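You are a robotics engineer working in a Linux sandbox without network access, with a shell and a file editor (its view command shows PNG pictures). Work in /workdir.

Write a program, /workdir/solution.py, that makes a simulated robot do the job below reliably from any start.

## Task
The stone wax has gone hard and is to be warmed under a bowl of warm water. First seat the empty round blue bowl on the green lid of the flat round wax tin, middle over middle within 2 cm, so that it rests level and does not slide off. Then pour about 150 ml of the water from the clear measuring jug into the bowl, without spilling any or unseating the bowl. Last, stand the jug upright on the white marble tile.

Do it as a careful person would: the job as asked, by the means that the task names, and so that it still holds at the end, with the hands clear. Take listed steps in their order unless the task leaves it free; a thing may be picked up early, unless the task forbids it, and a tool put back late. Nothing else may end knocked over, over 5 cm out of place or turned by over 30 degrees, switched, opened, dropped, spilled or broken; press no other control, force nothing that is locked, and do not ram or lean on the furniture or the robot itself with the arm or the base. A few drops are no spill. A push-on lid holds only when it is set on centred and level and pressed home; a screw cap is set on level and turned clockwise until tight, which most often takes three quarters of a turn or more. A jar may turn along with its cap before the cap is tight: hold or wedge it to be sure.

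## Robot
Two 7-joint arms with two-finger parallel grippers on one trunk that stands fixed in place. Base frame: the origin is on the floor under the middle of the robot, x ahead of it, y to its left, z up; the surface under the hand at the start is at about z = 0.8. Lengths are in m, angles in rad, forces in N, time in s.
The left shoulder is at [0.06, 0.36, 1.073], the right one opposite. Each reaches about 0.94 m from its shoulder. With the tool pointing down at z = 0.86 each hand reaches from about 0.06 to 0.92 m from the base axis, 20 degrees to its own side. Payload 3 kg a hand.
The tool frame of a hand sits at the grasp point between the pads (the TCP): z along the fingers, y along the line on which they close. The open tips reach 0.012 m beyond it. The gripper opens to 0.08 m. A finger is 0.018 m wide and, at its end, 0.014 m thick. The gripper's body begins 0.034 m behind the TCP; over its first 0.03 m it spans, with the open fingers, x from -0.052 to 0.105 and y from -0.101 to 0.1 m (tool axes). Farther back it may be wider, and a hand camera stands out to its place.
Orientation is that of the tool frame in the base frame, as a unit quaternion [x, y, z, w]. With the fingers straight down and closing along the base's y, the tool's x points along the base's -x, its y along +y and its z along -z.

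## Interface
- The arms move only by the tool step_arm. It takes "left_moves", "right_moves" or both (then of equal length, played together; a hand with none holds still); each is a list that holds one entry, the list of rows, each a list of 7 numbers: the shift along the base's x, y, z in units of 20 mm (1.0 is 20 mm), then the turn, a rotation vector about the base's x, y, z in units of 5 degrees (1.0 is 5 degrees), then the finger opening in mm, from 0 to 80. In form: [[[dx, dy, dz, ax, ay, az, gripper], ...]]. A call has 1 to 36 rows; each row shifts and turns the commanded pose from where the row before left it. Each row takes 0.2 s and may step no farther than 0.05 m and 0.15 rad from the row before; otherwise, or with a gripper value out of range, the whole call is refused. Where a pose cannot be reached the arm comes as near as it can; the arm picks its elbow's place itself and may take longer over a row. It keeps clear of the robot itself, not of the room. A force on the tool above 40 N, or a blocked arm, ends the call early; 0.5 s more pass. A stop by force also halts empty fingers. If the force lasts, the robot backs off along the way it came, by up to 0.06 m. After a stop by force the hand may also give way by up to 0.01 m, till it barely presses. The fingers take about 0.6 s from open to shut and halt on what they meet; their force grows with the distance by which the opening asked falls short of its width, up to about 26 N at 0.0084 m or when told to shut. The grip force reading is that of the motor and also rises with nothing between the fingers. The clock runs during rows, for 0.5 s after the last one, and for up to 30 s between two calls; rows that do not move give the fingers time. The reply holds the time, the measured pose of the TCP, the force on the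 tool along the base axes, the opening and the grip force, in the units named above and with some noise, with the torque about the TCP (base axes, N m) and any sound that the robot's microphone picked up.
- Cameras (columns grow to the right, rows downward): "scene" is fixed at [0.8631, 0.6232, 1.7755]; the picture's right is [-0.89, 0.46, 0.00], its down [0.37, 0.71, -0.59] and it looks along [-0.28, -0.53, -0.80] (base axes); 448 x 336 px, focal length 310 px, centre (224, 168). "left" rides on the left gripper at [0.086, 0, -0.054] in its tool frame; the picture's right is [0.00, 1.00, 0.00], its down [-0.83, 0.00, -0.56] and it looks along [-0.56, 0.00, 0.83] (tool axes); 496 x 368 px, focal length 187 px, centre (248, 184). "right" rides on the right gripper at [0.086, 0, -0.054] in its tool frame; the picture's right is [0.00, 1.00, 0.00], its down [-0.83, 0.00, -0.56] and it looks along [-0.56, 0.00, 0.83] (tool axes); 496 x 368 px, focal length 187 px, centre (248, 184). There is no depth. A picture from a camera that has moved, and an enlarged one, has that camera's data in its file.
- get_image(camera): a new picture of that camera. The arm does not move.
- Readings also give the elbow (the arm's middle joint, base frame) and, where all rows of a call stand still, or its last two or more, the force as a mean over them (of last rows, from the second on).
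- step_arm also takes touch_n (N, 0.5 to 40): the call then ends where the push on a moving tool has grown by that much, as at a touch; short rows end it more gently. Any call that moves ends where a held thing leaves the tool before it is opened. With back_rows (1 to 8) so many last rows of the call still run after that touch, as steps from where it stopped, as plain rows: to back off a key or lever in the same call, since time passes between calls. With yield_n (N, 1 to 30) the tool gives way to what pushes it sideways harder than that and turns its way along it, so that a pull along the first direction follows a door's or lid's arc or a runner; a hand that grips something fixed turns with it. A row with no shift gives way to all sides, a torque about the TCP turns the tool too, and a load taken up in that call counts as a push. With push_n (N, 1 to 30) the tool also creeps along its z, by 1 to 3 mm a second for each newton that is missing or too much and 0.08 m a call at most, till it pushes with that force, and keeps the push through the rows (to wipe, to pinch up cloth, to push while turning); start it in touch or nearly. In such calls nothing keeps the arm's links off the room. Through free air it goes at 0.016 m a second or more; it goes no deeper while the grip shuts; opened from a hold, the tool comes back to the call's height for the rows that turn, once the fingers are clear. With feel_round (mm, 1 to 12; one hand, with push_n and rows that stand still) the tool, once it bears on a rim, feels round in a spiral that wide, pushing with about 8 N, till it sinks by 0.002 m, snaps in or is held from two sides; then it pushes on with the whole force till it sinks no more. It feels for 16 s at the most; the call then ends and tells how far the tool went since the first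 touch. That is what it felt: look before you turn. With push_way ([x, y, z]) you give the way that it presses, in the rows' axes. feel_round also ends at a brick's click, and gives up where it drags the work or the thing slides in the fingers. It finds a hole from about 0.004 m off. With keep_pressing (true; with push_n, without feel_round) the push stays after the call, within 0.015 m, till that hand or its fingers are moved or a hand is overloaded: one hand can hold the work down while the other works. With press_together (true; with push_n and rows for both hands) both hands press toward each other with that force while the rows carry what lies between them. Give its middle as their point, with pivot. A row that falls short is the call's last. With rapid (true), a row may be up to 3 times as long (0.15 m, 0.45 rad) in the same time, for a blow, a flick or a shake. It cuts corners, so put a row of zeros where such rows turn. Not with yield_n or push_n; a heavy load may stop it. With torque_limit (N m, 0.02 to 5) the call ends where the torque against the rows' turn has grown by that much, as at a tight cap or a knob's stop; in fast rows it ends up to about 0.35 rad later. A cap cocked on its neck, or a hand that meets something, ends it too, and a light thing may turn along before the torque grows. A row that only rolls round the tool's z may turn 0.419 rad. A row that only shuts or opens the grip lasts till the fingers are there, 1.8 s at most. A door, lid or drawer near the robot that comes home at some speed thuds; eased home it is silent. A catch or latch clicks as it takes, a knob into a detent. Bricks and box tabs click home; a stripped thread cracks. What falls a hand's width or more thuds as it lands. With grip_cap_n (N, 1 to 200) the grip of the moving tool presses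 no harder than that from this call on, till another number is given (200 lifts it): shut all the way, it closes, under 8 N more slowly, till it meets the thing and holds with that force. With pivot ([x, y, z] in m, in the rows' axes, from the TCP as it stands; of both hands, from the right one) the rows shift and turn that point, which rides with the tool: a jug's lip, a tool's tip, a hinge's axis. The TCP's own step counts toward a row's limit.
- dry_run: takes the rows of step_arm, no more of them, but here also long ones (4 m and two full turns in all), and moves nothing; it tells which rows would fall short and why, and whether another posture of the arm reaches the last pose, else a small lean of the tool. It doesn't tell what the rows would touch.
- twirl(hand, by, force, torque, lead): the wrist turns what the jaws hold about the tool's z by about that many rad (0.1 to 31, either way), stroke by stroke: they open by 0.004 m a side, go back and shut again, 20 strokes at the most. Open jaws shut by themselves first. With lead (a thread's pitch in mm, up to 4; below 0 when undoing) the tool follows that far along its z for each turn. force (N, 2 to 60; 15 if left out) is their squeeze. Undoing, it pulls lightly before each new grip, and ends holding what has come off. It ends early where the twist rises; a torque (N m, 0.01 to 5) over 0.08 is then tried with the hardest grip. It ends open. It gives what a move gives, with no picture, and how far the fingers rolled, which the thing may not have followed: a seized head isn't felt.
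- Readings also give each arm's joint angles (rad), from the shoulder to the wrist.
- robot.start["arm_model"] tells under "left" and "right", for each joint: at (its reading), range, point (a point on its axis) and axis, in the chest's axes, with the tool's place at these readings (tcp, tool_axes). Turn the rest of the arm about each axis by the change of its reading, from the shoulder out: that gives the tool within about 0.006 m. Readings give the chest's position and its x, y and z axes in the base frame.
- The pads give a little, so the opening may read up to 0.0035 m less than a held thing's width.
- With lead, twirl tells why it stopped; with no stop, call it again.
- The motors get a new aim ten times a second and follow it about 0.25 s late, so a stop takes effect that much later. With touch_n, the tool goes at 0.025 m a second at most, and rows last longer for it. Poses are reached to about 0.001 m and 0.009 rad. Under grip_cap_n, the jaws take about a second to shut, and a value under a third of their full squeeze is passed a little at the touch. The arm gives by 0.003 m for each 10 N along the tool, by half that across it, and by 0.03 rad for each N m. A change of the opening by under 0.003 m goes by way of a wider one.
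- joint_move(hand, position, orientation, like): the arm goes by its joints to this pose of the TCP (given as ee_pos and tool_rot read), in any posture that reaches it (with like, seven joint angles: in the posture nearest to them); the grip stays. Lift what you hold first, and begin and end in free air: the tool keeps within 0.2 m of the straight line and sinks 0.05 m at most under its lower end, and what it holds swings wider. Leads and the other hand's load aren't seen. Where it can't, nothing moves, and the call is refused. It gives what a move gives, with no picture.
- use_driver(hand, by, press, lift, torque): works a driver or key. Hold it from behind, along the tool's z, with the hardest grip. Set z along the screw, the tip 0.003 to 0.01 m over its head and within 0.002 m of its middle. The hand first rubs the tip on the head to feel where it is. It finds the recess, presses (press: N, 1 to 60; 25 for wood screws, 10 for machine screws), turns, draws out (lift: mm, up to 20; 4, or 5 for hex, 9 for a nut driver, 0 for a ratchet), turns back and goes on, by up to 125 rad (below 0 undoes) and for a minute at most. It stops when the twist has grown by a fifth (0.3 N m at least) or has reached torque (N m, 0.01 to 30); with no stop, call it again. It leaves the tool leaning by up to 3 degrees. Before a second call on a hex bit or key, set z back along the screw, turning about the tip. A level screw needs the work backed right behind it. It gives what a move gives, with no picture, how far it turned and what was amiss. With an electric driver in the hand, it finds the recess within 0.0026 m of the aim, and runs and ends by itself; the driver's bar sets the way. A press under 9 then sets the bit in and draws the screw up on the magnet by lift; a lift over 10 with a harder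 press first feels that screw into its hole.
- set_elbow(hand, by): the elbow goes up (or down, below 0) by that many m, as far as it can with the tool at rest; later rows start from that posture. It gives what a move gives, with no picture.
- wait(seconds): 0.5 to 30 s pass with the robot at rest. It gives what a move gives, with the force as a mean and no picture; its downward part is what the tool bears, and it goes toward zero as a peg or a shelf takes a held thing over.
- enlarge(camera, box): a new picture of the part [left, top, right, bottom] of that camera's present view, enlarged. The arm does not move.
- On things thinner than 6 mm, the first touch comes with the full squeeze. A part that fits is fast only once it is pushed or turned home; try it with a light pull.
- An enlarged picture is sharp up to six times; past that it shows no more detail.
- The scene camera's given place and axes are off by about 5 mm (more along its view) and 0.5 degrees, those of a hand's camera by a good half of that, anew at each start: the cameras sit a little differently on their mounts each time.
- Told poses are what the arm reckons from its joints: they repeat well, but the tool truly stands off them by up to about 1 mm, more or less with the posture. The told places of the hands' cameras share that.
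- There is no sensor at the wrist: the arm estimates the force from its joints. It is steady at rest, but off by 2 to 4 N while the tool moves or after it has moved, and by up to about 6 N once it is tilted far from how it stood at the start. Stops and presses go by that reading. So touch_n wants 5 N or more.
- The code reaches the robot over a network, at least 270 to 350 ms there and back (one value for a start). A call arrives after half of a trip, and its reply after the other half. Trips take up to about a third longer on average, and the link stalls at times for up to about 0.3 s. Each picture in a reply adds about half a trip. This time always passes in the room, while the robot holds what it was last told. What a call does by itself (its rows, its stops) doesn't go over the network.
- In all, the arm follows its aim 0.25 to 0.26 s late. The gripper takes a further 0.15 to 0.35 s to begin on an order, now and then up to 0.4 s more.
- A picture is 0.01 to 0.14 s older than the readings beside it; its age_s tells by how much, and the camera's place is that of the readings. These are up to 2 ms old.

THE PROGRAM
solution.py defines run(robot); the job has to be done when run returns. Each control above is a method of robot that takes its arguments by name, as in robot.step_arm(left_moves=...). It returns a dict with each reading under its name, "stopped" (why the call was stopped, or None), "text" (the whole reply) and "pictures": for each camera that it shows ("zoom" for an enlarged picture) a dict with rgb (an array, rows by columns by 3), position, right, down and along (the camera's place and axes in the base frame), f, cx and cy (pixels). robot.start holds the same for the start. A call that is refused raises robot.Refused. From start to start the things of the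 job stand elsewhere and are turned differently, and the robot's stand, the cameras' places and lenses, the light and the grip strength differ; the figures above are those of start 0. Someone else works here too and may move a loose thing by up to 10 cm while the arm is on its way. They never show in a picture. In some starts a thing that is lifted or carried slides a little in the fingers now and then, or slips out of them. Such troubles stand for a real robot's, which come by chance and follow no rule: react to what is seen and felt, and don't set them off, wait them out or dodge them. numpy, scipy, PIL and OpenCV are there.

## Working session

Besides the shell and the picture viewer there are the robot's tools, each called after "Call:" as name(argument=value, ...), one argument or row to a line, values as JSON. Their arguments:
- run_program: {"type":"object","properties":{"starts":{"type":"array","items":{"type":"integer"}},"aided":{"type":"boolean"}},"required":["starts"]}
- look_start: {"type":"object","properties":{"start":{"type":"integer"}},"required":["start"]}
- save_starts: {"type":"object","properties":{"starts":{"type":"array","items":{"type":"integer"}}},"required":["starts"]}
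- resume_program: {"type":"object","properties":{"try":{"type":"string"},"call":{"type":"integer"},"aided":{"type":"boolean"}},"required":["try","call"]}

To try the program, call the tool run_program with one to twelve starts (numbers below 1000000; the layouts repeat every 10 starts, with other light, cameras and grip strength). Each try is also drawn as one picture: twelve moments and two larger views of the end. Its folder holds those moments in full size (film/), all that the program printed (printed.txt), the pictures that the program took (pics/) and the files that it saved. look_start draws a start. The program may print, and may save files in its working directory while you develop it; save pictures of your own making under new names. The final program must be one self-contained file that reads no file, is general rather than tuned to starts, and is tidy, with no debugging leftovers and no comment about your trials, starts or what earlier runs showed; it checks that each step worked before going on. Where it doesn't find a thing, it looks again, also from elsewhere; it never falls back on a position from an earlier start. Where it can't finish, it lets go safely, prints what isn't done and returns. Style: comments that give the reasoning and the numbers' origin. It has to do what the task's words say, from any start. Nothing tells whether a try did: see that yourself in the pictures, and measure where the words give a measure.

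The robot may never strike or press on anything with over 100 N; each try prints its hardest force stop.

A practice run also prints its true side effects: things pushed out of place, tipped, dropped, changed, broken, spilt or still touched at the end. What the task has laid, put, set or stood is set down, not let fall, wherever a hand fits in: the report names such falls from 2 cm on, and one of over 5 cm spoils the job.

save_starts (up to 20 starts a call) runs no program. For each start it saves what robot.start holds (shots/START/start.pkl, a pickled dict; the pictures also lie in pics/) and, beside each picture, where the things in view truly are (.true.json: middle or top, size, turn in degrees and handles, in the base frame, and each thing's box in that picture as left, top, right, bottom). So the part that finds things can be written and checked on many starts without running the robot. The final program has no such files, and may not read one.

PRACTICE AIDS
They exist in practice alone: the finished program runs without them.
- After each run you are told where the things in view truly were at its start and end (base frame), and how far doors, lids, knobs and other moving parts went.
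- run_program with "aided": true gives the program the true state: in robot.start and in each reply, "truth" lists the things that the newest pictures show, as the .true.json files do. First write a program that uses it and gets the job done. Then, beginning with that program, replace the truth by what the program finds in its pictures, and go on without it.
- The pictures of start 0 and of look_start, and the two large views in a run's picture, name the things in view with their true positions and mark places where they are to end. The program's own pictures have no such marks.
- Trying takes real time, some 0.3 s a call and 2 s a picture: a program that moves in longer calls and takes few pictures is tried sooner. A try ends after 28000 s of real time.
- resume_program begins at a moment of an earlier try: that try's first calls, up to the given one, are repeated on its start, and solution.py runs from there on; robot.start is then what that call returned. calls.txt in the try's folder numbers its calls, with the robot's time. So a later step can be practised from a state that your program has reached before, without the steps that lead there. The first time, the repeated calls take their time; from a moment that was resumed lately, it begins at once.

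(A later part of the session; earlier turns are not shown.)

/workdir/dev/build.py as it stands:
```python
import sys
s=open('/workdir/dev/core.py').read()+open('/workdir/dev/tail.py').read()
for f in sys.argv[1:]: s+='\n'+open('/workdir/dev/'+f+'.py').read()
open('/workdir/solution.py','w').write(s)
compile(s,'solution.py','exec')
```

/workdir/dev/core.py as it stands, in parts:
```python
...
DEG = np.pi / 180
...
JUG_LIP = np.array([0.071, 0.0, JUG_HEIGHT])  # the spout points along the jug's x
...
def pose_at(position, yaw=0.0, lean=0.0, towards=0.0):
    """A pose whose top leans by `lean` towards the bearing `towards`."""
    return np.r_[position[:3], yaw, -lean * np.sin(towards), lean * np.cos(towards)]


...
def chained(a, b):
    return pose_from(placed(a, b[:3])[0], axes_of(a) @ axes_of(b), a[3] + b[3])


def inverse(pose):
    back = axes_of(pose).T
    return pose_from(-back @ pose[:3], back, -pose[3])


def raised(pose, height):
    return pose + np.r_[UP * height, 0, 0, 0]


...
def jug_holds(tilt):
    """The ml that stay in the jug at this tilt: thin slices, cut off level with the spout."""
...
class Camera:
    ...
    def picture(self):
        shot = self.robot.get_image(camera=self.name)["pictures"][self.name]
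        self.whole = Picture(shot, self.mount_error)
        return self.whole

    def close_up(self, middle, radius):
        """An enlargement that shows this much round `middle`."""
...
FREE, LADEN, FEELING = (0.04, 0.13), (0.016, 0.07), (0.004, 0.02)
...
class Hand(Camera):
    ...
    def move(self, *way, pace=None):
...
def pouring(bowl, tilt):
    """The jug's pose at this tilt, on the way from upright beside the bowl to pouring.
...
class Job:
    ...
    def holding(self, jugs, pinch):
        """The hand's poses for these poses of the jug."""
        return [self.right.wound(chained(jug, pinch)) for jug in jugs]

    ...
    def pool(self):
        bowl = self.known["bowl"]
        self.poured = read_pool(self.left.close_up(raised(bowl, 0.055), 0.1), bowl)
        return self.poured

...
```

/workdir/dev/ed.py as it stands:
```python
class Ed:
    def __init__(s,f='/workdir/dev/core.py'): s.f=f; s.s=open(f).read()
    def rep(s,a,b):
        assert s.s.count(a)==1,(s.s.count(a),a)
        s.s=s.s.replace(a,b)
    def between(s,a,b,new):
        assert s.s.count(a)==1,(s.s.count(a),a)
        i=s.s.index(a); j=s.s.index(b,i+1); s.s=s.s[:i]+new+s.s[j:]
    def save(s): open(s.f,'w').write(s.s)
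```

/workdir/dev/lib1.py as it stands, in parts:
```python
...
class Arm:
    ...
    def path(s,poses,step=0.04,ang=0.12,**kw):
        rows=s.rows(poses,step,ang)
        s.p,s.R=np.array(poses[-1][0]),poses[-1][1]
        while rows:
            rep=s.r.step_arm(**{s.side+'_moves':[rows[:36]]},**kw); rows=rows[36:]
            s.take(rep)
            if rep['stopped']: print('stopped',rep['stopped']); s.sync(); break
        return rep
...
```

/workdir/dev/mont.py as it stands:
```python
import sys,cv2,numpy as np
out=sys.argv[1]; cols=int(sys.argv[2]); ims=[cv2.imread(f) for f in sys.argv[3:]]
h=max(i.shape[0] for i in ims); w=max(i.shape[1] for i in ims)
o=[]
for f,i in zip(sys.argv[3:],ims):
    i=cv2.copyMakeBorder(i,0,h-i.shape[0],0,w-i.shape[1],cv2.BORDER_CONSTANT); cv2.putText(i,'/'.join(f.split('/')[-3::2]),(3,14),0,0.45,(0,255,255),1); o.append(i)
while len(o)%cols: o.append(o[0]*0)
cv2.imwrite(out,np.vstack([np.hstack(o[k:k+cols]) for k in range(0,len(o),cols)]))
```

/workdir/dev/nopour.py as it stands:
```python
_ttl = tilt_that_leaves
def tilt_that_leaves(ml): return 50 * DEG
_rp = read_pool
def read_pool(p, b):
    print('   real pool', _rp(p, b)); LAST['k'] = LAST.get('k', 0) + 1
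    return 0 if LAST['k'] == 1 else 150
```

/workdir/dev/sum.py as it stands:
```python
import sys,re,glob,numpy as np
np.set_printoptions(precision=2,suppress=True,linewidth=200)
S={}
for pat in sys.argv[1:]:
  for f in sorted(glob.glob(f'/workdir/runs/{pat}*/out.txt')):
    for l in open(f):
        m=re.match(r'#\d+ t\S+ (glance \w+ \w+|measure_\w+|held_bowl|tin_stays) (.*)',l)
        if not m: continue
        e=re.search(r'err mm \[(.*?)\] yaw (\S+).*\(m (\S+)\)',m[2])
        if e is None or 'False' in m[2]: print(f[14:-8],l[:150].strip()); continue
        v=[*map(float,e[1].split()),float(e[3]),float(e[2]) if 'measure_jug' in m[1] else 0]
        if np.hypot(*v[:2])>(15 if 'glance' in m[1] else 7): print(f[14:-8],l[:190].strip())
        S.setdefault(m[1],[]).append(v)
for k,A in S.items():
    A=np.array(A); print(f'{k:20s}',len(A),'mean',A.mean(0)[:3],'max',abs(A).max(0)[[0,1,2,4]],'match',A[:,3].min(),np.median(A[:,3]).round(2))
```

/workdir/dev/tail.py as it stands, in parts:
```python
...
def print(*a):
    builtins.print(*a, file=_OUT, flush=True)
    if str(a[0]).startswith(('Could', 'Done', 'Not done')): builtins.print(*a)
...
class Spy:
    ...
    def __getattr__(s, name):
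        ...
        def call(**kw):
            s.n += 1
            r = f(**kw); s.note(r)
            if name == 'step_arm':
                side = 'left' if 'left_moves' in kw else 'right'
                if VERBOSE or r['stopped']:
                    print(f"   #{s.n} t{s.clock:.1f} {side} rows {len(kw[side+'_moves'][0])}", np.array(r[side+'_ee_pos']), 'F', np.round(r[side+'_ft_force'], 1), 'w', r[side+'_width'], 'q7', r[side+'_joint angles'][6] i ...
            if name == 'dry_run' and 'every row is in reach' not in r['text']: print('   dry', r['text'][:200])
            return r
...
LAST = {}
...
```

Call:
run_program(
  starts=[70,71,72,73,74,76,77,78,79],
  aided=true,
)

```text
start 70: the program ran to its end; ended at 116 s after 70 calls; force stops 0; side effects: none; picture: runs/018_start70/film.png
truly, at the start (base frame, m): water bowl middle [0.681, 0.431, 0.84], turned 85.0 degrees; wax tin lid middle [0.653, 0.05, 0.825], turned -90.0 degrees; measuring jug middle [0.617, -0.45, 0.872], turned -19.0 degrees; marble floor tile middle [0.821, -0.174, 0.804], turned 153.0 degrees
truly, at the end (base frame, m): water bowl middle [0.655, 0.05, 0.872], turned 12.0 degrees; measuring jug middle [0.812, -0.185, 0.881], turned -133.0 degrees; marble floor tile middle [0.821, -0.174, 0.804], turned 153.0 degrees; stone wax tin middle [0.653, 0.051, 0.814], turned -92.0 degrees; wipe on the roll middle [1.003, 0.091, 0.908], its own corners [[1.05, 0.07, 0.801], [1.052, 0.071, 1.012], [1.012, 0.142, 1.015], [1.016, 0.142, 0.803]], 3% lying open; started roll of wipes middle [1.02, 0.1, 0.91], turned -90.0 degrees; wipe on the roll middle [1.029, 0.124, 0.906], its own corners [[0.963, 0.128, 0.8], [0.96, 0.151, 1.011], [1.052, 0.072, 1.012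], [1.051, 0.07, 0.801]], 5% lying open; refill bottle cap middle [1.15, -0.37, 1.018], turned -100.0 degrees; stone cleaner refill bottle middle [1.15, -0.37, 0.911], turned -100.0 degrees
truly, parts that move: left bench drawer slides from 0 (shut) to 360 (open) mm: 0 at the start, 0 to 0 on the way, 0 at the end; right bench drawer slides from 0 (shut) to 360 (open) mm: 0 at the start, 0 to 0 on the way, 0 at the end
Done: the bowl sits on the tin with about 150 ml, the jug on the tile.

start 71: the program ran to its end; ended at 152 s after 88 calls; force stops 0; side effects: none; picture: runs/018_start71/film.png
truly, at the start (base frame, m): water bowl middle [0.656, 0.454, 0.84], turned 10.0 degrees; wax tin lid middle [0.65, 0.124, 0.825], turned -90.0 degrees; measuring jug middle [0.515, -0.345, 0.872], turned -42.0 degrees; marble floor tile middle [0.825, -0.367, 0.804], turned 99.0 degrees; stone wax tin middle [0.65, 0.124, 0.814], turned -90.0 degrees
truly, at the end (base frame, m): water bowl middle [0.653, 0.125, 0.872], turned -93.0 degrees; measuring jug middle [0.809, -0.374, 0.881], turned -147.0 degrees; marble floor tile middle [0.825, -0.367, 0.804], turned 99.0 degrees; refill bottle cap middle [1.1, -0.42, 1.018], turned -100.0 degrees; stone cleaner refill bottle middle [1.1, -0.42, 0.911], turned -100.0 degrees; funnel middle [0.8, -0.75, 0.862], turned -30.0 degrees; stone wax tin middle [0.65, 0.124, 0.814], turned -90.0 degrees
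truly, parts that move: left bench drawer slides from 0 (shut) to 360 (open) mm: 0 at the start, 0 to 0 on the way, 0 at the end; right bench drawer slides from 0 (shut) to 360 (open) mm: 0 at the start, 0 to 0 on the way, 0 at the end
Could not seat the bowl: the left hand lost its load.
Done: the bowl sits on the tin with about 150 ml, the jug on the tile.

start 72: the program ran to its end; ended at 117 s after 70 calls; force stops 0; side effects: none; picture: runs/018_start72/film.png
truly, at the start (base frame, m): water bowl middle [0.751, 0.366, 0.84], turned 124.0 degrees; wax tin lid middle [0.707, 0.0, 0.825], turned -90.0 degrees; measuring jug middle [0.616, -0.327, 0.872], turned -81.0 degrees; marble floor tile middle [0.89, -0.389, 0.804], turned -31.0 degrees; stone wax tin middle [0.707, 0.0, 0.814], turned -90.0 degrees
truly, at the end (base frame, m): water bowl middle [0.708, -0.001, 0.872], turned 50.0 degrees; measuring jug middle [0.882, -0.396, 0.881], turned -153.0 degrees; marble floor tile middle [0.89, -0.389, 0.804], turned -31.0 degrees; refill bottle cap middle [1.2, -0.42, 1.018], turned -100.0 degrees; stone cleaner refill bottle middle [1.2, -0.42, 0.911], turned -100.0 degrees; funnel middle [0.9, -0.75, 0.862], turned -30.0 degrees; stone wax tin middle [0.707, 0.0, 0.814], turned -90.0 degrees
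truly, parts that move: left bench drawer slides from 0 (shut) to 360 (open) mm: 0 at the start, 0 to 0 on the way, 0 at the end; right bench drawer slides from 0 (shut) to 360 (open) mm: 0 at the start, 0 to 0 on the way, 0 at the end
Done: the bowl sits on the tin with about 150 ml, the jug on the tile.

start 73: the program ran to its end; ended at 118 s after 71 calls; force stops 0; side effects: none; picture: runs/018_start73/film.png
truly, at the start (base frame, m): water bowl middle [0.828, 0.35, 0.84], turned -124.0 degrees; wax tin lid middle [0.7, -0.048, 0.825], turned -90.0 degrees; measuring jug middle [0.565, -0.452, 0.872], turned -28.0 degrees; marble floor tile middle [0.928, -0.322, 0.804], turned 163.0 degrees
truly, at the end (base frame, m): water bowl middle [0.704, -0.048, 0.872], turned 168.0 degrees; measuring jug middle [0.907, -0.33, 0.881], turned -147.0 degrees; marble floor tile middle [0.928, -0.322, 0.804], turned 163.0 degrees; refill bottle cap middle [1.15, -0.42, 1.018], turned -100.0 degrees; stone cleaner refill bottle middle [1.15, -0.42, 0.911], turned -100.0 degrees; stone wax tin middle [0.7, -0.048, 0.814], turned -90.0 degrees; wax applicator middle [1.19, -0.2, 0.827], turned -90.0 degrees; wipe on the roll middle [1.003, 0.041, 0.908], its own corners [[1.05, 0.02, 0.801], [1.052, 0.021, 1.012], [1.012, 0.092, 1.015], [1.016, 0.093, 0.803]], 3% lying open; started roll of wipes middle [1.02, 0.05, 0.91], turned -90.0 degrees; wipe on the roll middle [1.029, 0.074, 0.906], its own corners [[0.963, 0.078, 0.8], [0.96, 0.101, 1.011], [1.052, 0.022, 1.012], [1.051, 0.02, 0.801]], 5% lying open
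truly, parts that move: left bench drawer slides from 0 (shut) to 360 (open) mm: 0 at the start, 0 to 0 on the way, 0 at the end; right bench drawer slides from 0 (shut) to 360 (open) mm: 0 at the start, 0 to 0 on the way, 0 at the end
Done: the bowl sits on the tin with about 150 ml, the jug on the tile.

start 74: the program ran to its end; ended at 124 s after 77 calls; force stops 0; side effects: none; picture: runs/018_start74/film.png
truly, at the start (base frame, m): water bowl middle [0.841, 0.284, 0.84], turned 16.0 degrees; wax tin lid middle [0.706, 0.0, 0.825], turned -90.0 degrees; measuring jug middle [0.65, -0.297, 0.872], turned 6.0 degrees; marble floor tile middle [0.899, -0.223, 0.804], turned -170.0 degrees
truly, at the end (base frame, m): water bowl middle [0.708, 0.001, 0.872], turned -49.0 degrees; measuring jug middle [0.887, -0.231, 0.881], turned -140.0 degrees; marble floor tile middle [0.899, -0.223, 0.804], turned -170.0 degrees; stone wax tin middle [0.706, 0.0, 0.814], turned -90.0 degrees; wipe on the roll middle [1.053, 0.041, 0.908], its own corners [[1.1, 0.02, 0.801], [1.102, 0.021, 1.012], [1.062, 0.092, 1.015], [1.066, 0.092, 0.803]], 3% lying open; started roll of wipes middle [1.07, 0.05, 0.91], turned -90.0 degrees; wipe on the roll middle [1.079, 0.074, 0.906], its own corners [[1.013, 0.078, 0.8], [1.01, 0.101, 1.011], [1.102, 0.022, 1.012], [1.101, 0.02, 0.801]], 5% lying open; refill bottle cap middle [1.2, -0.42, 1.018], turned -100.0 degrees; stone cleaner refill bottle middle [1.2, -0.42, 0.911], turned -100.0 degrees; wax applicator middle [1.24, -0.2, 0.827], turned -90.0 degrees
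truly, parts that move: left bench drawer slides from 0 (shut) to 360 (open) mm: 0 at the start, 0 to 0 on the way, 0 at the end; right bench drawer slides from 0 (shut) to 360 (open) mm: 0 at the start, 0 to 0 on the way, 0 at the end
Done: the bowl sits on the tin with about 150 ml, the jug on the tile.

start 76: the program ran to its end; ended at 120 s after 71 calls; force stops 0; side effects: none; picture: runs/018_start76/film.png
truly, at the start (base frame, m): water bowl middle [0.693, 0.369, 0.84], turned 35.0 degrees; wax tin lid middle [0.732, 0.0, 0.825], turned -90.0 degrees; measuring jug middle [0.605, -0.484, 0.872], turned -71.0 degrees; marble floor tile middle [0.936, -0.199, 0.804], turned 68.0 degrees
truly, at the end (base frame, m): water bowl middle [0.735, 0.001, 0.872], turned -37.0 degrees; measuring jug middle [0.9, -0.201, 0.881], turned -136.0 degrees; marble floor tile middle [0.936, -0.199, 0.804], turned 68.0 degrees; wipe on the roll middle [0.953, 0.041, 0.908], its own corners [[1.0, 0.02, 0.801], [1.002, 0.021, 1.012], [0.962, 0.092, 1.015], [0.966, 0.092, 0.803]], 3% lying open; started roll of wipes middle [0.97, 0.05, 0.91], turned -90.0 degrees; stone wax tin middle [0.732, 0.0, 0.814], turned -90.0 degrees; wipe on the roll middle [0.979, 0.074, 0.906], its own corners [[0.913, 0.078, 0.8], [0.91, 0.101, 1.011], [1.002, 0.022, 1.012], [1.001, 0.02, 0.801]], 5% lying open; refill bottle cap middle [1.1, -0.42, 1.018], turned -100.0 degrees; wax applicator middle [1.14, -0.2, 0.827], turned -90.0 degrees; stone cleaner refill bottle middle [1.1, -0.42, 0.911], turned -100.0 degrees
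truly, parts that move: left bench drawer slides from 0 (shut) to 360 (open) mm: 0 at the start, 0 to 0 on the way, 0 at the end
Done: the bowl sits on the tin with about 150 ml, the jug on the tile.

start 77: the program ran to its end; ended at 120 s after 74 calls; force stops 0; side effects: none; picture: runs/018_start77/film.png
truly, at the start (base frame, m): water bowl middle [0.721, 0.274, 0.84], turned 120.0 degrees; wax tin lid middle [0.655, 0.05, 0.825], turned -90.0 degrees; measuring jug middle [0.642, -0.346, 0.872], turned 19.0 degrees; marble floor tile middle [0.902, -0.287, 0.804], turned 139.0 degrees; stone wax tin middle [0.655, 0.05, 0.814], turned -90.0 degrees
truly, at the end (base frame, m): water bowl middle [0.661, 0.051, 0.872], turned 59.0 degrees; measuring jug middle [0.895, -0.29, 0.881], turned -144.0 degrees; marble floor tile middle [0.902, -0.287, 0.804], turned 139.0 degrees; refill bottle cap middle [1.2, -0.37, 1.018], turned -100.0 degrees; stone cleaner refill bottle middle [1.2, -0.37, 0.911], turned -100.0 degrees; stone wax tin middle [0.656, 0.049, 0.814], turned -90.0 degrees; wipe on the roll middle [1.053, 0.091, 0.908], its own corners [[1.1, 0.07, 0.801], [1.102, 0.071, 1.012], [1.062, 0.142, 1.015], [1.066, 0.142, 0.803]], 3% lying open; funnel middle [0.9, -0.7, 0.862], turned -30.0 degrees
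truly, parts that move: left bench drawer slides from 0 (shut) to 360 (open) mm: 0 at the start, 0 to 0 on the way, 0 at the end; right bench drawer slides from 0 (shut) to 360 (open) mm: 0 at the start, 0 to 0 on the way, 0 at the end
Done: the bowl sits on the tin with about 150 ml, the jug on the tile.

start 78: the program ran to its end; ended at 169 s after 93 calls; force stops 0; side effects: none; picture: runs/018_start78/film.png
truly, at the start (base frame, m): water bowl middle [0.707, 0.17, 0.84], turned 48.0 degrees; wax tin lid middle [0.715, -0.05, 0.825], turned -90.0 degrees; measuring jug middle [0.56, -0.255, 0.872], turned 108.0 degrees; marble floor tile middle [0.804, -0.444, 0.804], turned -47.0 degrees; stone wax tin middle [0.715, -0.05, 0.814], turned -90.0 degrees
truly, at the end (base frame, m): water bowl middle [0.718, -0.049, 0.872], turned -11.0 degrees; measuring jug middle [0.788, -0.447, 0.881], turned -156.0 degrees; marble floor tile middle [0.804, -0.444, 0.804], turned -47.0 degrees; refill bottle cap middle [1.1, -0.47, 1.018], turned -100.0 degrees; stone cleaner refill bottle middle [1.1, -0.47, 0.911], turned -100.0 degrees; funnel middle [0.8, -0.8, 0.862], turned -30.0 degrees; stone wax tin middle [0.715, -0.05, 0.814], turned -90.0 degrees; wipe on the roll middle [0.953, -0.009, 0.908], its own corners [[1.0, -0.03, 0.801], [1.002, -0.029, 1.012], [0.962, 0.042, 1.015], [0.966, 0.042, 0.803]], 3% lying open
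truly, parts that move: left bench drawer slides from 0 (shut) to 360 (open) mm: 0 at the start, 0 to 0 on the way, 0 at the end
Could not seat the bowl: the left fingers did not close on the wall.
Done: the bowl sits on the tin with about 150 ml, the jug on the tile.

start 79: the program ran to its end; ended at 226 s after 146 calls; force stops 0; side effects: none; picture: runs/018_start79/film.png
truly, at the start (base frame, m): water bowl middle [0.79, 0.457, 0.84], turned 165.0 degrees; wax tin lid middle [0.695, 0.0, 0.825], turned -90.0 degrees; measuring jug middle [0.611, -0.17, 0.872], turned 95.0 degrees; marble floor tile middle [0.887, -0.172, 0.804], turned 152.0 degrees; stone wax tin middle [0.695, 0.0, 0.814], turned -90.0 degrees
truly, at the end (base frame, m): water bowl middle [0.697, 0.0, 0.872], turned 86.0 degrees; measuring jug middle [0.875, -0.183, 0.881], turned -140.0 degrees; marble floor tile middle [0.887, -0.172, 0.804], turned 152.0 degrees; stone wax tin middle [0.695, 0.0, 0.814], turned -90.0 degrees
truly, parts that move: left bench drawer slides from 0 (shut) to 360 (open) mm: 0 at the start, 0 to 0 on the way, 0 at the end
Could not stand the jug: the jug does not stand on the tile.
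Could not stand the jug: the jug cannot be seen standing upright.
Done: the bowl sits on the tin with about 150 ml, the jug on the tile.
```

```bash
cd /workdir; python dev/sum.py 018; grep -h "dry\|water_in\|pool [0-9]* ml" runs/018_start7[0189]/out.txt | cut -c1-200 | head -40; grep -v "^   #" runs/018_start79/out.txt | cut -c1-170 | awk '/> pour/{p=1} p' | grep -v pool | head -50
```

```text
018_start70 #68 t112.6 glance right jug [ 0.8378 -0.1872  0.809 ] lean 0.0 | err mm [ 17.3 -11.3   0. ] yaw 92 true tilt 0.0 (m 0.50)
018_start72 #17 t30.1 measure_tin [0.7156 0.0015 0.8   ] lean 0.0 | err mm [8.6 1.5 0. ] yaw -71 true tilt 0.0 (m 0.69)
018_start72 #22 t36.0 held_bowl pinch [-0.0851 -0.002   0.0525 -1.5569 -0.0257 -0.2779] [0.719  0.0021 0.8507] lean 0.4 | err mm [7.  2.1 2.7] yaw -120 true tilt 0.0 (m 0.57)
018_start72 #26 t42.0 tin_stays True [ 0.7143 -0.0003  0.8   ] lean 0.0 | err mm [ 7.3 -0.3  0. ] yaw -71 true tilt 0.0 (m 0.49)
018_start78 #23 t36.1 measure_bowl [0.7872 0.208  0.7666] lean 13.5 | err mm [ 28.2 -41.  -33.4] yaw -49 true tilt 0.0 (m 0.47)
018_start78 #25 t40.5 glance left bowl None (m -1.00)
018_start78 #28 t47.0 glance left bowl [0.7721 0.2359 0.7666] lean 0.0 | err mm [ 13.1 -13.1 -33.4] yaw 137 true tilt 0.0 (m 0.45)
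018_start79 #69 t126.0 glance right jug None (m -1.00)
018_start79 #76 t132.6 glance right jug None (m -1.00)
018_start79 #82 t138.1 glance right jug None (m -1.00)
018_start79 #88 t145.3 glance right jug None (m -1.00)
018_start79 #94 t153.2 glance right jug [0.7171 0.0136 0.8   ] lean 0.0 | err mm [-167.4  188.5   -9. ] yaw -170 true tilt 0.0 (m 0.44)
018_start79 #99 t158.3 glance right jug None (m -1.00)
018_start79 #107 t167.4 glance right jug None (m -1.00)
018_start79 #115 t176.6 glance right jug None (m -1.00)
018_start79 #123 t185.4 glance right jug None (m -1.00)
018_start79 #128 t195.2 glance right jug None (m -1.00)
018_start79 #133 t204.8 glance right jug None (m -1.00)
018_start79 #136 t208.9 glance right jug None (m -1.00)
018_start79 #139 t213.1 glance right jug None (m -1.00)
018_start79 #142 t219.2 glance right jug None (m -1.00)
glance right tin     20 mean [2.75 1.99 0.  ] max [12.   8.9  0.   0. ] match 0.63 0.78
glance left bowl     32 mean [ 0.67 -0.78 -1.04] max [13.1 13.1 33.4  0. ] match 0.44 0.81
measure_bowl         32 mean [ 1.07 -1.23 -1.04] max [28.2 41.  33.4  0. ] match 0.47 0.83
measure_tin          9 mean [3.9  0.67 0.  ] max [8.6 3.8 0.  0. ] match 0.68 0.78
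held_bowl            18 mean [0.18 0.45 3.73] max [7.  5.1 7.2 0. ] match 0.55 0.59
tin_stays            18 mean [ 2.09 -0.13  0.  ] max [7.3 3.8 0.  0. ] match 0.41 0.59
glance right jug     30 mean [-5.62  4.16 -0.3 ] max [167.4 188.5   9.    0. ] match 0.42 0.62
measure_jug          9 mean [-1.79 -0.17  0.  ] max [4.8 2.9 0.  1. ] match 0.45 0.56
glance right tile    20 mean [-0.17 -0.42  0.  ] max [2.7 2.7 0.  0. ] match 0.47 0.66
#45 t68.4 water_in_hand [-0.0008  0.0528 -0.0737] (m 0.77)
#49 t76.0 water_in_hand [-0.0009  0.0519 -0.0758] (m 0.80)
#52 t76.0 pool 0 ml; jug tilt told 0.0 true 1 centre err [ 1.  2. -1.] (m 0.95)
#55 t87.5 pool 150 ml; jug tilt told 50.0 true 51 centre err [ 1. -1. -3.] (m 0.94)
#59 t97.2 pool 150 ml; jug tilt told 0.0 true 1 centre err [-0.  1. -1.] (m 0.95)
#63 t101.7 water_in_hand [-0.0015  0.0525 -0.0736] (m 0.83)
#67 t109.7 water_in_hand [-0.0021  0.0524 -0.0739] (m 0.86)
#70 t109.7 pool 0 ml; jug tilt told 0.0 true 1 centre err [ 1.  2. -0.] (m 0.96)
#73 t121.9 pool 150 ml; jug tilt told 50.0 true 50 centre err [-1.  0. -3.] (m 0.95)
#77 t131.7 pool 150 ml; jug tilt told 0.0 true 1 centre err [ 1.  1. -1.] (m 0.96)
#67 t111.4 water_in_hand [-0.0021  0.0512 -0.0736] (m 0.65)
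#72 t126.4 water_in_hand [ 0.0003  0.052  -0.0752] (m 0.71)
#75 t126.4 pool 0 ml; jug tilt told 0.0 true 1 centre err [-1.  3. -2.] (m 0.93)
#78 t138.7 pool 150 ml; jug tilt told 50.0 true 50 centre err [-1.  1. -3.] (m 0.90)
#82 t148.7 pool 150 ml; jug tilt told 0.0 true 1 centre err [ 0.  2. -1.] (m 0.93)
#45 t72.3 water_in_hand [ 0.0008  0.0516 -0.0731] (m 0.61)
#50 t87.5 water_in_hand [-0.0028  0.0501 -0.0744] (m 0.63)
#53 t87.5 pool 0 ml; jug tilt told 0.0 true 1 centre err [ 4.  3. -1.] (m 0.92)
#56 t99.8 pool 150 ml; jug tilt told 50.0 true 50 centre err [ 3.  1. -2.] (m 0.91)
#60 t109.8 pool 150 ml; jug tilt told 0.0 true 1 centre err [5. 4. 0.] (m 0.92)
   dry right hand would fall short: row 1, 2 (row 1: the arm is stretched; short by 0.039 m and 0.489 rad; no clear posture reaches the last pose from here)
   dry right hand would fall short: row 1, 2 (row 1: the arm is stretched; short by 0.025 m and 0.332 rad; no clear posture reaches the last pose from here)
   dry right hand would fall short: row 1, 2 (row 1: the arm is stretched; short by 0.005 m and 0.07 rad; no clear posture reaches the last pose from here; it does with the tool turned by [0.122, -0.5
   dry right hand would fall short: row 2 (row 2: the arm is stretched; short by 0.005 m and 0.07 rad; no clear posture reaches the last pose from here; it does with the tool turned by [0.052, -0.262,
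   dry right hand would fall short: row 1, 2 (row 1: the arm is stretched; short by 0.036 m and 0.279 rad; no clear posture reaches the last pose from here)
   dry right hand would fall short: row 1, 2 (row 1: the arm is stretched; short by 0.018 m and 0.175 rad; no clear posture reaches the last pose from here)
   dry right hand would fall short: row 2 (row 2: the arm is stretched; short by 0.032 m and 0.471 rad; no clear posture reaches the last pose from here; it does with the tool turned by [-0.157, -0.50
   dry right hand would fall short: row 1, 2, 3 (row 1: the arm is stretched; short by 0.028 m and 0.559 rad; no clear posture reaches the last pose from here)
   dry right hand would fall short: row 1, 2, 3 (row 1: the arm is stretched; short by 0.017 m and 0.471 rad; no clear posture reaches the last pose from here)
   dry right hand would fall short: row 1, 2, 3 (row 1: the arm is stretched; short by 0.005 m and 0.209 rad; no clear posture reaches the last pose from here; it does with the tool turned by [0.349, 
   dry right hand would fall short: row 1 (row 1: the arm is stretched; short by 0.005 m and 0.0 rad; no clear posture reaches the last pose from here; it does with the tool turned by [0.122, -0.227, 
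   dry right hand would fall short: row 2 (row 2: the arm is stretched; short by 0.106 m and 0.314 rad; no clear posture reaches the last pose from here)
   dry right hand would fall short: row 2 (row 2: the arm is stretched; short by 0.066 m and 0.209 rad; no clear posture reaches the last pose from here; it does with the tool turned by [0.157, -0.489
   dry right hand would fall short: row 2 (row 2: the arm is stretched; short by 0.024 m and 0.087 rad; no clear posture reaches the last pose from here; it does with the tool turned by [-0.244, -0.47
   dry right hand would fall short: row 1 (row 1: the arm is stretched; short by 0.107 m and 0.175 rad; no clear posture reaches the last pose from here)
   dry right hand would fall short: row 1 (row 1: the arm is stretched; short by 0.069 m and 0.122 rad; no clear posture reaches the last pose from here; it does with the tool turned by [0.07, -0.524,
   dry right hand would fall short: row 1 (row 1: the arm is stretched; short by 0.026 m and 0.052 rad; no clear posture reaches the last pose from here; it does with the tool turned by [0.419, -0.314
   dry right hand would fall short: row 1 (row 1: the arm is stretched; short by 0.12 m and 0.07 rad; no clear posture reaches the last pose from here)
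   dry right hand would fall short: row 1 (row 1: the arm is stretched; short by 0.079 m and 0.052 rad; no clear posture reaches the last pose from here)
   dry right hand would fall short: row 1 (row 1: the arm is stretched; short by 0.037 m and 0.017 rad; no clear posture reaches the last pose from here; it does with the tool turned by [0.122, -0.506
#31 t47.6 > pour_the_water 
#33 t54.4 > take_jug 
#36 t57.2 glance right jug [ 0.6114 -0.1853  0.8   ] lean 0.0 | err mm [-0.7 -2.8  0. ] yaw -81 true tilt 0.0 (m 0.71)
#37 t57.2 measure_jug [ 0.6121 -0.1847  0.8   ] lean 0.0 | err mm [ 0.1 -2.2  0. ] yaw 1 true tilt 0.0 level 0.040 (m 0.54)
#40 t64.6 glance right jug [ 0.6109 -0.187   0.8   ] lean 0.0 | err mm [-1.1 -4.5  0. ] yaw 97 true tilt 0.0 (m 0.53)
#40 t64.6 > pinch right
#45 t72.3 water_in_hand [ 0.0008  0.0516 -0.0731] (m 0.61)
#50 t87.5 water_in_hand [-0.0028  0.0501 -0.0744] (m 0.63)
#51 t87.5 glance left bowl [ 0.6954 -0.0058  0.831 ] lean 0.0 | err mm [-1.6 -5.8  0. ] yaw 23 true tilt 0.0 (m 0.84)
#52 t87.5 measure_bowl [ 0.6966 -0.0036  0.831 ] lean 0.0 | err mm [-0.4 -3.6  0. ] yaw -86 true tilt 0.0 (m 0.93)
#60 t109.8 > stand_the_jug 
#61 t109.8 place_on_tile [ 0.8903 -0.1741] off 0.000 (m 0.92)
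#64 t117.2 glance right tile [ 0.887  -0.1715  0.8   ] lean 0.0 | err mm [0.  0.5 0. ] yaw -91 true tilt 0.0 (m 0.58)
#64 t117.2 > set_jug_down 
#66 t122.1 > release right
#69 t126.0 glance right jug None (m -1.00)
   dry right hand would fall short: row 1, 2 (row 1: the arm is stretched; short by 0.039 m and 0.489 rad; no clear posture reaches the last pose from here)
   dry right hand would fall short: row 1, 2 (row 1: the arm is stretched; short by 0.025 m and 0.332 rad; no clear posture reaches the last pose from here)
   dry right hand would fall short: row 1, 2 (row 1: the arm is stretched; short by 0.005 m and 0.07 rad; no clear posture reaches the last pose from here; it does with t
   dry right hand would fall short: row 2 (row 2: the arm is stretched; short by 0.005 m and 0.07 rad; no clear posture reaches the last pose from here; it does with the 
#76 t132.6 glance right jug None (m -1.00)
   dry right hand would fall short: row 1, 2 (row 1: the arm is stretched; short by 0.036 m and 0.279 rad; no clear posture reaches the last pose from here)
   dry right hand would fall short: row 1, 2 (row 1: the arm is stretched; short by 0.018 m and 0.175 rad; no clear posture reaches the last pose from here)
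   dry right hand would fall short: row 2 (row 2: the arm is stretched; short by 0.032 m and 0.471 rad; no clear posture reaches the last pose from here; it does with the
#82 t138.1 glance right jug None (m -1.00)
   dry right hand would fall short: row 1, 2, 3 (row 1: the arm is stretched; short by 0.028 m and 0.559 rad; no clear posture reaches the last pose from here)
   dry right hand would fall short: row 1, 2, 3 (row 1: the arm is stretched; short by 0.017 m and 0.471 rad; no clear posture reaches the last pose from here)
   dry right hand would fall short: row 1, 2, 3 (row 1: the arm is stretched; short by 0.005 m and 0.209 rad; no clear posture reaches the last pose from here; it does wi
#88 t145.3 glance right jug None (m -1.00)
#90 t148.8 survey jug [0.7156 0.0137 0.8   ] lean 0.0 | err mm [-169.   188.7   -9. ] yaw -170 true tilt 0.0 (m 0.45)
#91 t148.8 glance right tile [ 0.8876 -0.1735  0.8   ] lean 0.0 | err mm [ 0.6 -1.5  0. ] yaw -91 true tilt 0.0 (m 0.57)
Could not stand the jug: the jug does not stand on the tile.
#91 t148.8 > let_go left
#92 t151.8 > let_go right
#93 t153.2 > stand_the_jug 
#94 t153.2 glance right jug [0.7171 0.0136 0.8   ] lean 0.0 | err mm [-167.4  188.5   -9. ] yaw -170 true tilt 0.0 (m 0.44)
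#95 t153.2 glance right tile [ 0.8877 -0.174   0.8   ] lean 0.0 | err mm [ 0.7 -2.   0. ] yaw -91 true tilt 0.0 (m 0.56)
#95 t153.2 > take_jug 
   dry right hand would fall short: row 1 (row 1: the arm is stretched; short by 0.005 m and 0.0 rad; no clear posture reaches the last pose from here; it does with the t
#99 t158.3 glance right jug None (m -1.00)
#101 t161.8 survey jug [ 0.8869 -0.1747  0.8   ] lean 0.0 | err mm [ 2.3  0.3 -9. ] yaw 154 true tilt 0.0 (m 0.54)
   dry right hand would fall short: row 2 (row 2: the arm is stretched; short by 0.106 m and 0.314 rad; no clear posture reaches the last pose from here)
   dry right hand would fall short: row 2 (row 2: the arm is stretched; short by 0.066 m and 0.209 rad; no clear posture reaches the last pose from here; it does with the
   dry right hand would fall short: row 2 (row 2: the arm is stretched; short by 0.024 m and 0.087 rad; no clear posture reaches the last pose from here; it does with the
#107 t167.4 glance right jug None (m -1.00)
#109 t171.4 survey jug [ 0.8865 -0.1756  0.8   ] lean 0.0 | err mm [ 1.9 -0.6 -9. ] yaw 154 true tilt 0.0 (m 0.55)
   dry right hand would fall short: row 1 (row 1: the arm is stretched; short by 0.107 m and 0.175 rad; no clear posture reaches the last pose from here)
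   dry right hand would fall short: row 1 (row 1: the arm is stretched; short by 0.069 m and 0.122 rad; no clear posture reaches the last pose from here; it does with the
   dry right hand would fall short: row 1 (row 1: the arm is stretched; short by 0.026 m and 0.052 rad; no clear posture reaches the last pose from here; it does with the
#115 t176.6 glance right jug None (m -1.00)
```

```bash
cd /workdir
cat > dev/dump.py <<'E'
def _dump(self):
    hand = self.right
    jug = chained(hand.pose, inverse(self.jug_grip))
    self.left.close_up(raised(jug, .07), .1); hand.picture(); hand.close_up(raised(jug, .03), .075)
    self.robot.wait(seconds=1.5); self.pool()
    b = np.array([.62, -.42, .8 - .045, 0, 0, 0])
    hand.move(*self.holding([pouring(b, t * DEG) for t in (0, 20, 45)], self.jug_grip))
    lip = chained(pouring(b, 70 * DEG), pose_at(JUG_LIP))
    hand.move(*self.holding([chained(pose_at(lip, 140 * DEG, t * DEG, 140 * DEG), pose_at(-JUG_LIP)) for t in (70, 85, 100)], self.jug_grip), pace=FREE)
    self.robot.wait(seconds=1.5)
    self.to_do[:] = [self.to_do[0]]
_dump.__name__ = 'stand_the_jug'
Job.stand_the_jug = _dump
Hand.let_go = lambda s: None
E
python - <<'E'
import sys; sys.path.insert(0,'dev')
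from ed import Ed
e=Ed('dev/tail.py')
e.rep("print('   dry', r['text'][:200])","print('   dry', r['text'][23:110])")
e.save()
e=Ed('dev/nopour.py')
e.s+='''_ptw = Job.pour_the_water
def pour_the_water(self):
    LAST['k'] = 0; _ptw(self); self.level = .042
Job.pour_the_water = pour_the_water
'''
e.save()
E
python dev/build.py dump
```

```text
(no output)
```

Call:
run_program(
  starts=[43,70],
  aided=true,
)

```text
start 43: the program ran to its end; ended at 204 s after 122 calls; force stops 1, the hardest at 41 N; side effects: jug is still touched; picture: runs/019_start43/film.png
truly, at the start (base frame, m): water bowl middle [0.828, 0.35, 0.84], turned -124.0 degrees; wax tin lid middle [0.7, -0.048, 0.825], turned -90.0 degrees; measuring jug middle [0.565, -0.452, 0.872], turned -28.0 degrees; marble floor tile middle [0.928, -0.322, 0.804], turned 163.0 degrees; stone wax tin middle [0.7, -0.048, 0.814], turned -90.0 degrees
truly, at the end (base frame, m): water bowl middle [0.703, -0.047, 0.872], turned 168.0 degrees; measuring jug middle [0.676, -0.598, 0.88], turned -69.0 degrees; marble floor tile middle [0.928, -0.322, 0.804], turned 163.0 degrees; funnel middle [0.85, -0.75, 0.862], turned -30.0 degrees; stone wax tin middle [0.7, -0.048, 0.814], turned -90.0 degrees
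truly, parts that move: left bench drawer slides from 0 (shut) to 360 (open) mm: 0 at the start, 0 to 0 on the way, 0 at the end; right bench drawer slides from 0 (shut) to 360 (open) mm: 0 at the start, 0 to 0 on the way, 0 at the end
Could not stand the jug: the right hand did not arrive: out of reach.
Could not stand the jug: the right hand did not arrive: stopped in row 4 (right hand): the force on the tool passed its limit at 41 N (the readings are from after the stop); the commanded pose is now the measured one.
Could not stand the jug: the right hand did not arrive: out of reach.
Could not stand the jug: the right hand did not arrive: out of reach.
Could not stand the jug: the right hand did not arrive: out of reach.
Could not stand the jug: the right hand did not arrive: out of reach.
Could not stand the jug: the right hand did not arrive: out of reach.
Could not stand the jug: the right hand did not arrive: out of reach.
Not done: stand the jug.

start 70: the program ran to its end; ended at 190 s after 117 calls; force stops 1, the hardest at 45 N; side effects: jug tipped; spilled 121 ml or g; spilled 121 ml, and the words allow no drop; jug is still touched; something was spilt; picture: runs/019_start70/film.png
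truly, at the start (base frame, m): water bowl middle [0.681, 0.431, 0.84], turned 85.0 degrees; wax tin lid middle [0.653, 0.05, 0.825], turned -90.0 degrees; measuring jug middle [0.617, -0.45, 0.872], turned -19.0 degrees; marble floor tile middle [0.821, -0.174, 0.804], turned 153.0 degrees
truly, at the end (base frame, m): water bowl middle [0.658, 0.049, 0.872], turned 8.0 degrees; measuring jug middle [0.682, -0.473, 0.963], turned 112.0 degrees; marble floor tile middle [0.821, -0.174, 0.804], turned 153.0 degrees; funnel middle [0.85, -0.7, 0.862], turned -30.0 degrees; stone wax tin middle [0.653, 0.05, 0.814], turned -90.0 degrees
truly, parts that move: left bench drawer slides from 0 (shut) to 360 (open) mm: 0 at the start, 0 to 0 on the way, 0 at the end; right bench drawer slides from 0 (shut) to 360 (open) mm: 0 at the start, 0 to 0 on the way, 0 at the end
Could not seat the bowl: the left fingers did not close on the wall.
Could not stand the jug: the right hand did not arrive: out of reach.
Could not stand the jug: the right hand did not arrive: out of reach.
Could not stand the jug: the right hand did not arrive: out of reach.
Could not stand the jug: the right hand did not arrive: stopped in row 3 (right hand): the force on the tool passed its limit at 45 N (the readings are from after the stop); the commanded pose is now the measured one.
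Done: the bowl sits on the tin with about 202 ml, the jug on the tile.
```

```bash
cd /workdir; for r in 43 70; do awk '/> take_jug/{p=1} p' runs/019_start$r/out.txt | cut -c1-150 | awk '/water_in_hand/{p=1} p' | head -42; done
```

```text
#45 t70.9 water_in_hand [-0.0009  0.0521 -0.0742] (m 0.78)
   #46 t73.9 right rows 4 [ 0.5818 -0.4926  0.9456] F [ 0.2 -0.4 -5.2] w 0.0035 q7 -0.876 
   #47 t78.2 right rows 17 [ 0.7529 -0.3337  0.9453] F [-0.3 -2.4 -3.7] w 0.0035 q7 0.168 
#49 t78.2 water_in_hand [-0.0004  0.0508 -0.0766] (m 0.84)
#50 t78.2 glance left bowl [ 0.7009 -0.0459  0.831 ] lean 0.0 | err mm [-2.1  1.1  0. ] yaw -58 true tilt 0.0 (m 0.85)
#51 t78.2 measure_bowl [ 0.7015 -0.0454  0.831 ] lean 0.0 | err mm [-1.5  1.6  0. ] yaw -168 true tilt 0.0 (m 0.94)
#52 t78.2 pool 0 ml; jug tilt told 0.0 true 1 centre err [ 0.  4. -1.] (m 0.95)
   #53 t88.6 right rows 31 [ 0.7751 -0.1432  1.0488] F [ 0.3 -0.9 -4.4] w 0.0035 q7 0.726 
#55 t91.0 pool 0 ml; jug tilt told 59.5 true 60 centre err [ 2.  2. -3.] (m 0.95)
   #56 t93.1 right rows 3 [ 0.7715 -0.1402  1.05  ] F [ 2.4 -1.2 -4. ] w 0.0035 q7 0.789 
#58 t95.5 pool 28 ml; jug tilt told 62.5 true 63 centre err [ 2.  2. -3.] (m 0.93)
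   #59 t97.8 right rows 3 [ 0.7669 -0.1369  1.0512] F [ 1.5 -0.9 -4. ] w 0.0035 q7 0.852 
#61 t100.2 pool 84 ml; jug tilt told 65.5 true 66 centre err [ 2.  2. -3.] (m 0.93)
   #62 t102.3 right rows 3 [ 0.7623 -0.1318  1.0525] F [ 1.6 -2.1 -3.2] w 0.0035 q7 0.904 
#64 t104.7 pool 121 ml; jug tilt told 68.5 true 69 centre err [ 2.  1. -3.] (m 0.94)
   #65 t106.6 right rows 2 [ 0.7604 -0.1311  1.0528] F [ 2.1 -0.1 -3.5] w 0.0035 q7 0.927 
#67 t109.0 pool 138 ml; jug tilt told 69.8 true 70 centre err [ 3.  2. -4.] (m 0.94)
   #68 t110.8 right rows 1 [ 0.7596 -0.1302  1.0529] F [ 2.3  0.6 -2.7] w 0.0035 q7 0.939 
#70 t113.2 pool 145 ml; jug tilt told 70.4 true 71 centre err [ 2.  2. -3.] (m 0.94)
   #71 t116.8 right rows 11 [ 0.7951 -0.1733  1.0331] F [ 0.6 -1.  -2.4] w 0.0035 q7 0.367 
   #73 t124.1 right rows 25 [ 0.753  -0.3337  0.9479] F [ 0.4 -0.5 -2.5] w 0.0035 q7 0.18 
#74 t124.1 pool 209 ml; jug tilt told 0.0 true 1 centre err [ 1.  3. -1.] (m 0.95)
#79 t128.9 pool 212 ml; jug tilt told 0.0 true 1 centre err [ 1.  3. -1.] (m 0.95)
   #80 t134.9 right rows 23 [ 0.6579 -0.64    0.9071] F [ 2.9  5.1 22.8] w 0.008 q7 -0.387 
Could not stand the jug: the right hand did not arrive: out of reach.
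#85 t139.0 pool 209 ml; jug tilt told 2.7 true 19 centre err [ -1.  -5. -16.] (m 0.96)
   #86 t141.3 right rows 24 [ 0.6606 -0.6428  0.9123] F [ 1.   2.1 10.3] w 0.0045 q7 -0.403 stopped in row 4 (right hand): the force on the tool passe
Could not stand the jug: the right hand did not arrive: stopped in row 4 (right hand): the force on the tool passed its limit at 41 N (the readings ar
#91 t145.5 pool 209 ml; jug tilt told 3.8 true 9 centre err [ 1.  1. -7.] (m 0.96)
   #92 t151.8 right rows 24 [ 0.7104 -0.5335  0.9568] F [ 0.4 -2.  -4.3] w 0.007 q7 -0.014 
Could not stand the jug: the right hand did not arrive: out of reach.
#97 t155.9 pool 210 ml; jug tilt told 45.6 true 35 centre err [ 10. -10. -10.] (m 0.96)
   #98 t162.0 right rows 23 [ 0.6561 -0.6479  0.9047] F [ 5.2 -1.5 14.7] w 0.0075 q7 -0.354 
Could not stand the jug: the right hand did not arrive: out of reach.
#103 t166.2 pool 211 ml; jug tilt told 2.1 true 16 centre err [ -3.  -3. -20.] (m 0.96)
   #104 t172.5 right rows 24 [ 0.7083 -0.532   0.9518] F [ 0.5 -2.  -1.6] w 0.0073 q7 0.18 
Could not stand the jug: the right hand did not arrive: out of reach.
#109 t176.6 pool 210 ml; jug tilt told 45.6 true 34 centre err [ 10. -13. -11.] (m 0.96)
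   #110 t182.7 right rows 23 [ 0.6573 -0.6471  0.9045] F [ 4.8  1.1 15.7] w 0.0075 q7 -0.318 
Could not stand the jug: the right hand did not arrive: out of reach.
#115 t186.7 pool 210 ml; jug tilt told 2.0 true 16 centre err [ -2.  -4. -20.] (m 0.96)
   #116 t193.1 right rows 24 [ 0.708  -0.5331  0.9517] F [ 0.9 -1.1 -4.5] w 0.0073 q7 0.361 
#59 t89.4 water_in_hand [ 0.0004  0.0524 -0.074 ] (m 0.77)
   #60 t92.0 right rows 4 [ 0.6399 -0.488   0.9456] F [ 1.7  1.2 -5. ] w 0.0037 q7 -1.005 
   #61 t96.6 right rows 19 [ 0.7064 -0.234   0.9453] F [-0.8  0.5 -3.1] w 0.0029 q7 0.349 
#63 t96.6 water_in_hand [-0.0007  0.0521 -0.0763] (m 0.82)
#64 t96.6 glance left bowl [0.6555 0.0509 0.831 ] lean 0.0 | err mm [-2.5  1.9  0. ] yaw 102 true tilt 0.0 (m 0.83)
#65 t96.6 measure_bowl [0.658  0.0497 0.831 ] lean 0.0 | err mm [-0.   0.7  0. ] yaw -8 true tilt 0.0 (m 0.94)
#66 t96.6 pool 0 ml; jug tilt told 0.0 true 1 centre err [ 1.  1. -1.] (m 0.95)
   #67 t106.4 right rows 31 [ 0.7315 -0.0468  1.0488] F [-3.7 -0.7 -4.9] w 0.0029 q7 0.784 
#69 t108.7 pool 0 ml; jug tilt told 59.9 true 61 centre err [ 1. -1. -2.] (m 0.94)
   #70 t110.7 right rows 3 [ 0.727  -0.043   1.0503] F [-2.3 -1.  -4.4] w 0.0029 q7 0.836 
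#72 t113.0 pool 49 ml; jug tilt told 62.9 true 64 centre err [ 1. -2. -3.] (m 0.92)
   #73 t115.0 right rows 3 [ 0.7229 -0.0389  1.0512] F [-3.9  0.5 -3. ] w 0.0029 q7 0.874 
#75 t117.3 pool 90 ml; jug tilt told 65.9 true 67 centre err [ 0. -2. -3.] (m 0.91)
   #76 t119.4 right rows 3 [ 0.7181 -0.0354  1.0517] F [-4.6 -1.8 -3.8] w 0.0027 q7 0.922 
#78 t121.7 pool 125 ml; jug tilt told 68.6 true 70 centre err [ 1. -2. -3.] (m 0.93)
   #79 t123.5 right rows 2 [ 0.7169 -0.0339  1.0527] F [-3.5 -1.1 -3.9] w 0.0027 q7 0.937 
#81 t125.8 pool 141 ml; jug tilt told 69.8 true 71 centre err [ 1. -3. -4.] (m 0.91)
   #82 t129.4 right rows 11 [ 0.7516 -0.0767  1.0334] F [-2.3  0.8 -3.6] w 0.0027 q7 0.508 
   #84 t136.3 right rows 24 [ 0.7071 -0.2341  0.9477] F [-0.9  2.6 -1.6] w 0.0027 q7 0.349 
#85 t136.3 pool 206 ml; jug tilt told 0.0 true 1 centre err [-0.  1. -1.] (m 0.95)
#90 t140.5 pool 201 ml; jug tilt told 0.0 true 1 centre err [-0.  1. -1.] (m 0.95)
   #91 t147.1 right rows 26 [ 0.6608 -0.5977  0.9079] F [-1.   5.9 15.5] w 0.0076 q7 -0.318 
Could not stand the jug: the right hand did not arrive: out of reach.
#96 t150.8 pool 198 ml; jug tilt told 2.1 true 18 centre err [ -2.  -6. -16.] (m 0.95)
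   #97 t157.4 right rows 26 [ 0.7097 -0.5341  0.9524] F [-2.5 -1.1 -3.7] w 0.0027 q7 0.005 
Could not stand the jug: the right hand did not arrive: out of reach.
#102 t161.2 pool 202 ml; jug tilt told 46.9 true 44 centre err [ 6.  2. -2.] (m 0.95)
   #103 t167.2 right rows 23 [ 0.6595 -0.6462  0.9106] F [ 5.6  3.  24.9] w 0.0045 q7 -0.346 
Could not stand the jug: the right hand did not arrive: out of reach.
#108 t171.0 pool 202 ml; jug tilt told 2.3 true 10 centre err [ -4.   1. -11.] (m 0.95)
   #109 t173.0 right rows 24 [ 0.659  -0.6509  0.9128] F [1.8 0.3 4.3] w 0.0027 q7 -0.344 stopped in row 3 (right hand): the force on the tool passed 
Could not stand the jug: the right hand did not arrive: stopped in row 3 (right hand): the force on the tool passed its limit at 45 N (the readings ar
#114 t176.7 pool 202 ml; jug tilt told 1.7 true 3 centre err [-2.  4. -6.] (m 0.95)
   #115 t182.9 right rows 24 [ 0.711  -0.5329  0.9591] F [-4.1  0.5 -2.6] w 0.0027 q7 0.101 
   #116 t187.1 right rows 10 [ 0.6307 -0.4649  0.9908] F [-4.2 -2.9 -1.6] w 0.0027 q7 1.803 
Done: the bowl sits on the tin with about 202 ml, the jug on the tile.
end t 189.4 cpu 7.334809714
```

```bash
cd /workdir; ls runs/019_start70/pics | grep png | tr '\n' ' '; grep -n "" runs/019_start70/calls.txt | sed -n 64,92p | cut -d: -f2 | tr '\n' ';'; python - <<'E'
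import sys; sys.path.insert(0,'dev')
import core as c, numpy as np
for t in range(54,78,2): print(t, round(c.jug_holds(t*c.DEG)),end='; ')
E
```

```text
000_left.png 000_right.png 000_scene.png 002_right.png 005_left.png 006_right.png 011_left.png 012_zoom.png 020_right.png 024_left.png 026_zoom.png 028_left.png 029_zoom.png 038_right.png 039_zoom.png 040_left.png 041_zoom.png 044_left.png 045_zoom.png 050_zoom.png 053_zoom.png 054_left.png 056_zoom.png 062_right.png 063_zoom.png 067_right.png 072_right.png 073_zoom.png 077_right.png 078_zoom.png 079_left.png 080_zoom.png 081_zoom.png 085_zoom.png 089_zoom.png 092_zoom.png 096_zoom.png 100_zoom.png 105_zoom.png 106_zoom.png 107_right.png 108_zoom.png 110_zoom.png 113_zoom.png 114_right.png 115_zoom.png 117_zoom.png 120_zoom.png 121_right.png 122_zoom.png 124_zoom.png 127_zoom.png 128_right.png 129_zoom.png 131_zoom.png 133_zoom.png 134_right.png 135_zoom.png 138_zoom.png 64 98.0 s get_image;65 98.6 s enlarge;66 99.1 s enlarge;67 106.4 s step_arm;68 108.7 s wait;69 109.0 s enlarge;70 110.7 s step_arm;71 113.0 s wait;72 113.3 s enlarge;73 115.0 s step_arm;74 117.3 s wait;75 117.6 s enlarge;76 119.4 s step_arm;77 121.7 s wait;78 122.0 s enlarge;79 123.5 s step_arm;80 125.8 s wait;81 126.1 s enlarge;82 129.4 s step_arm;83 130.7 s wait;84 136.3 s step_arm;85 136.6 s enlarge;86 137.1 s enlarge;87 137.6 s get_image;88 138.1 s enlarge;89 140.5 s wait;90 140.9 s enlarge;91 147.1 s step_arm;92 147.4 s enlarge;54 448; 56 400; 58 354; 60 310; 62 267; 64 227; 66 190; 68 155; 70 123; 72 93; 74 67; 76 44; 
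```

```bash
cd /workdir; python dev/mont.py dev/m.png 3 runs/019_start70/pics/{085,089,092,096,100,105,110,106,108}_zoom.png
```

```text
(no output)
```

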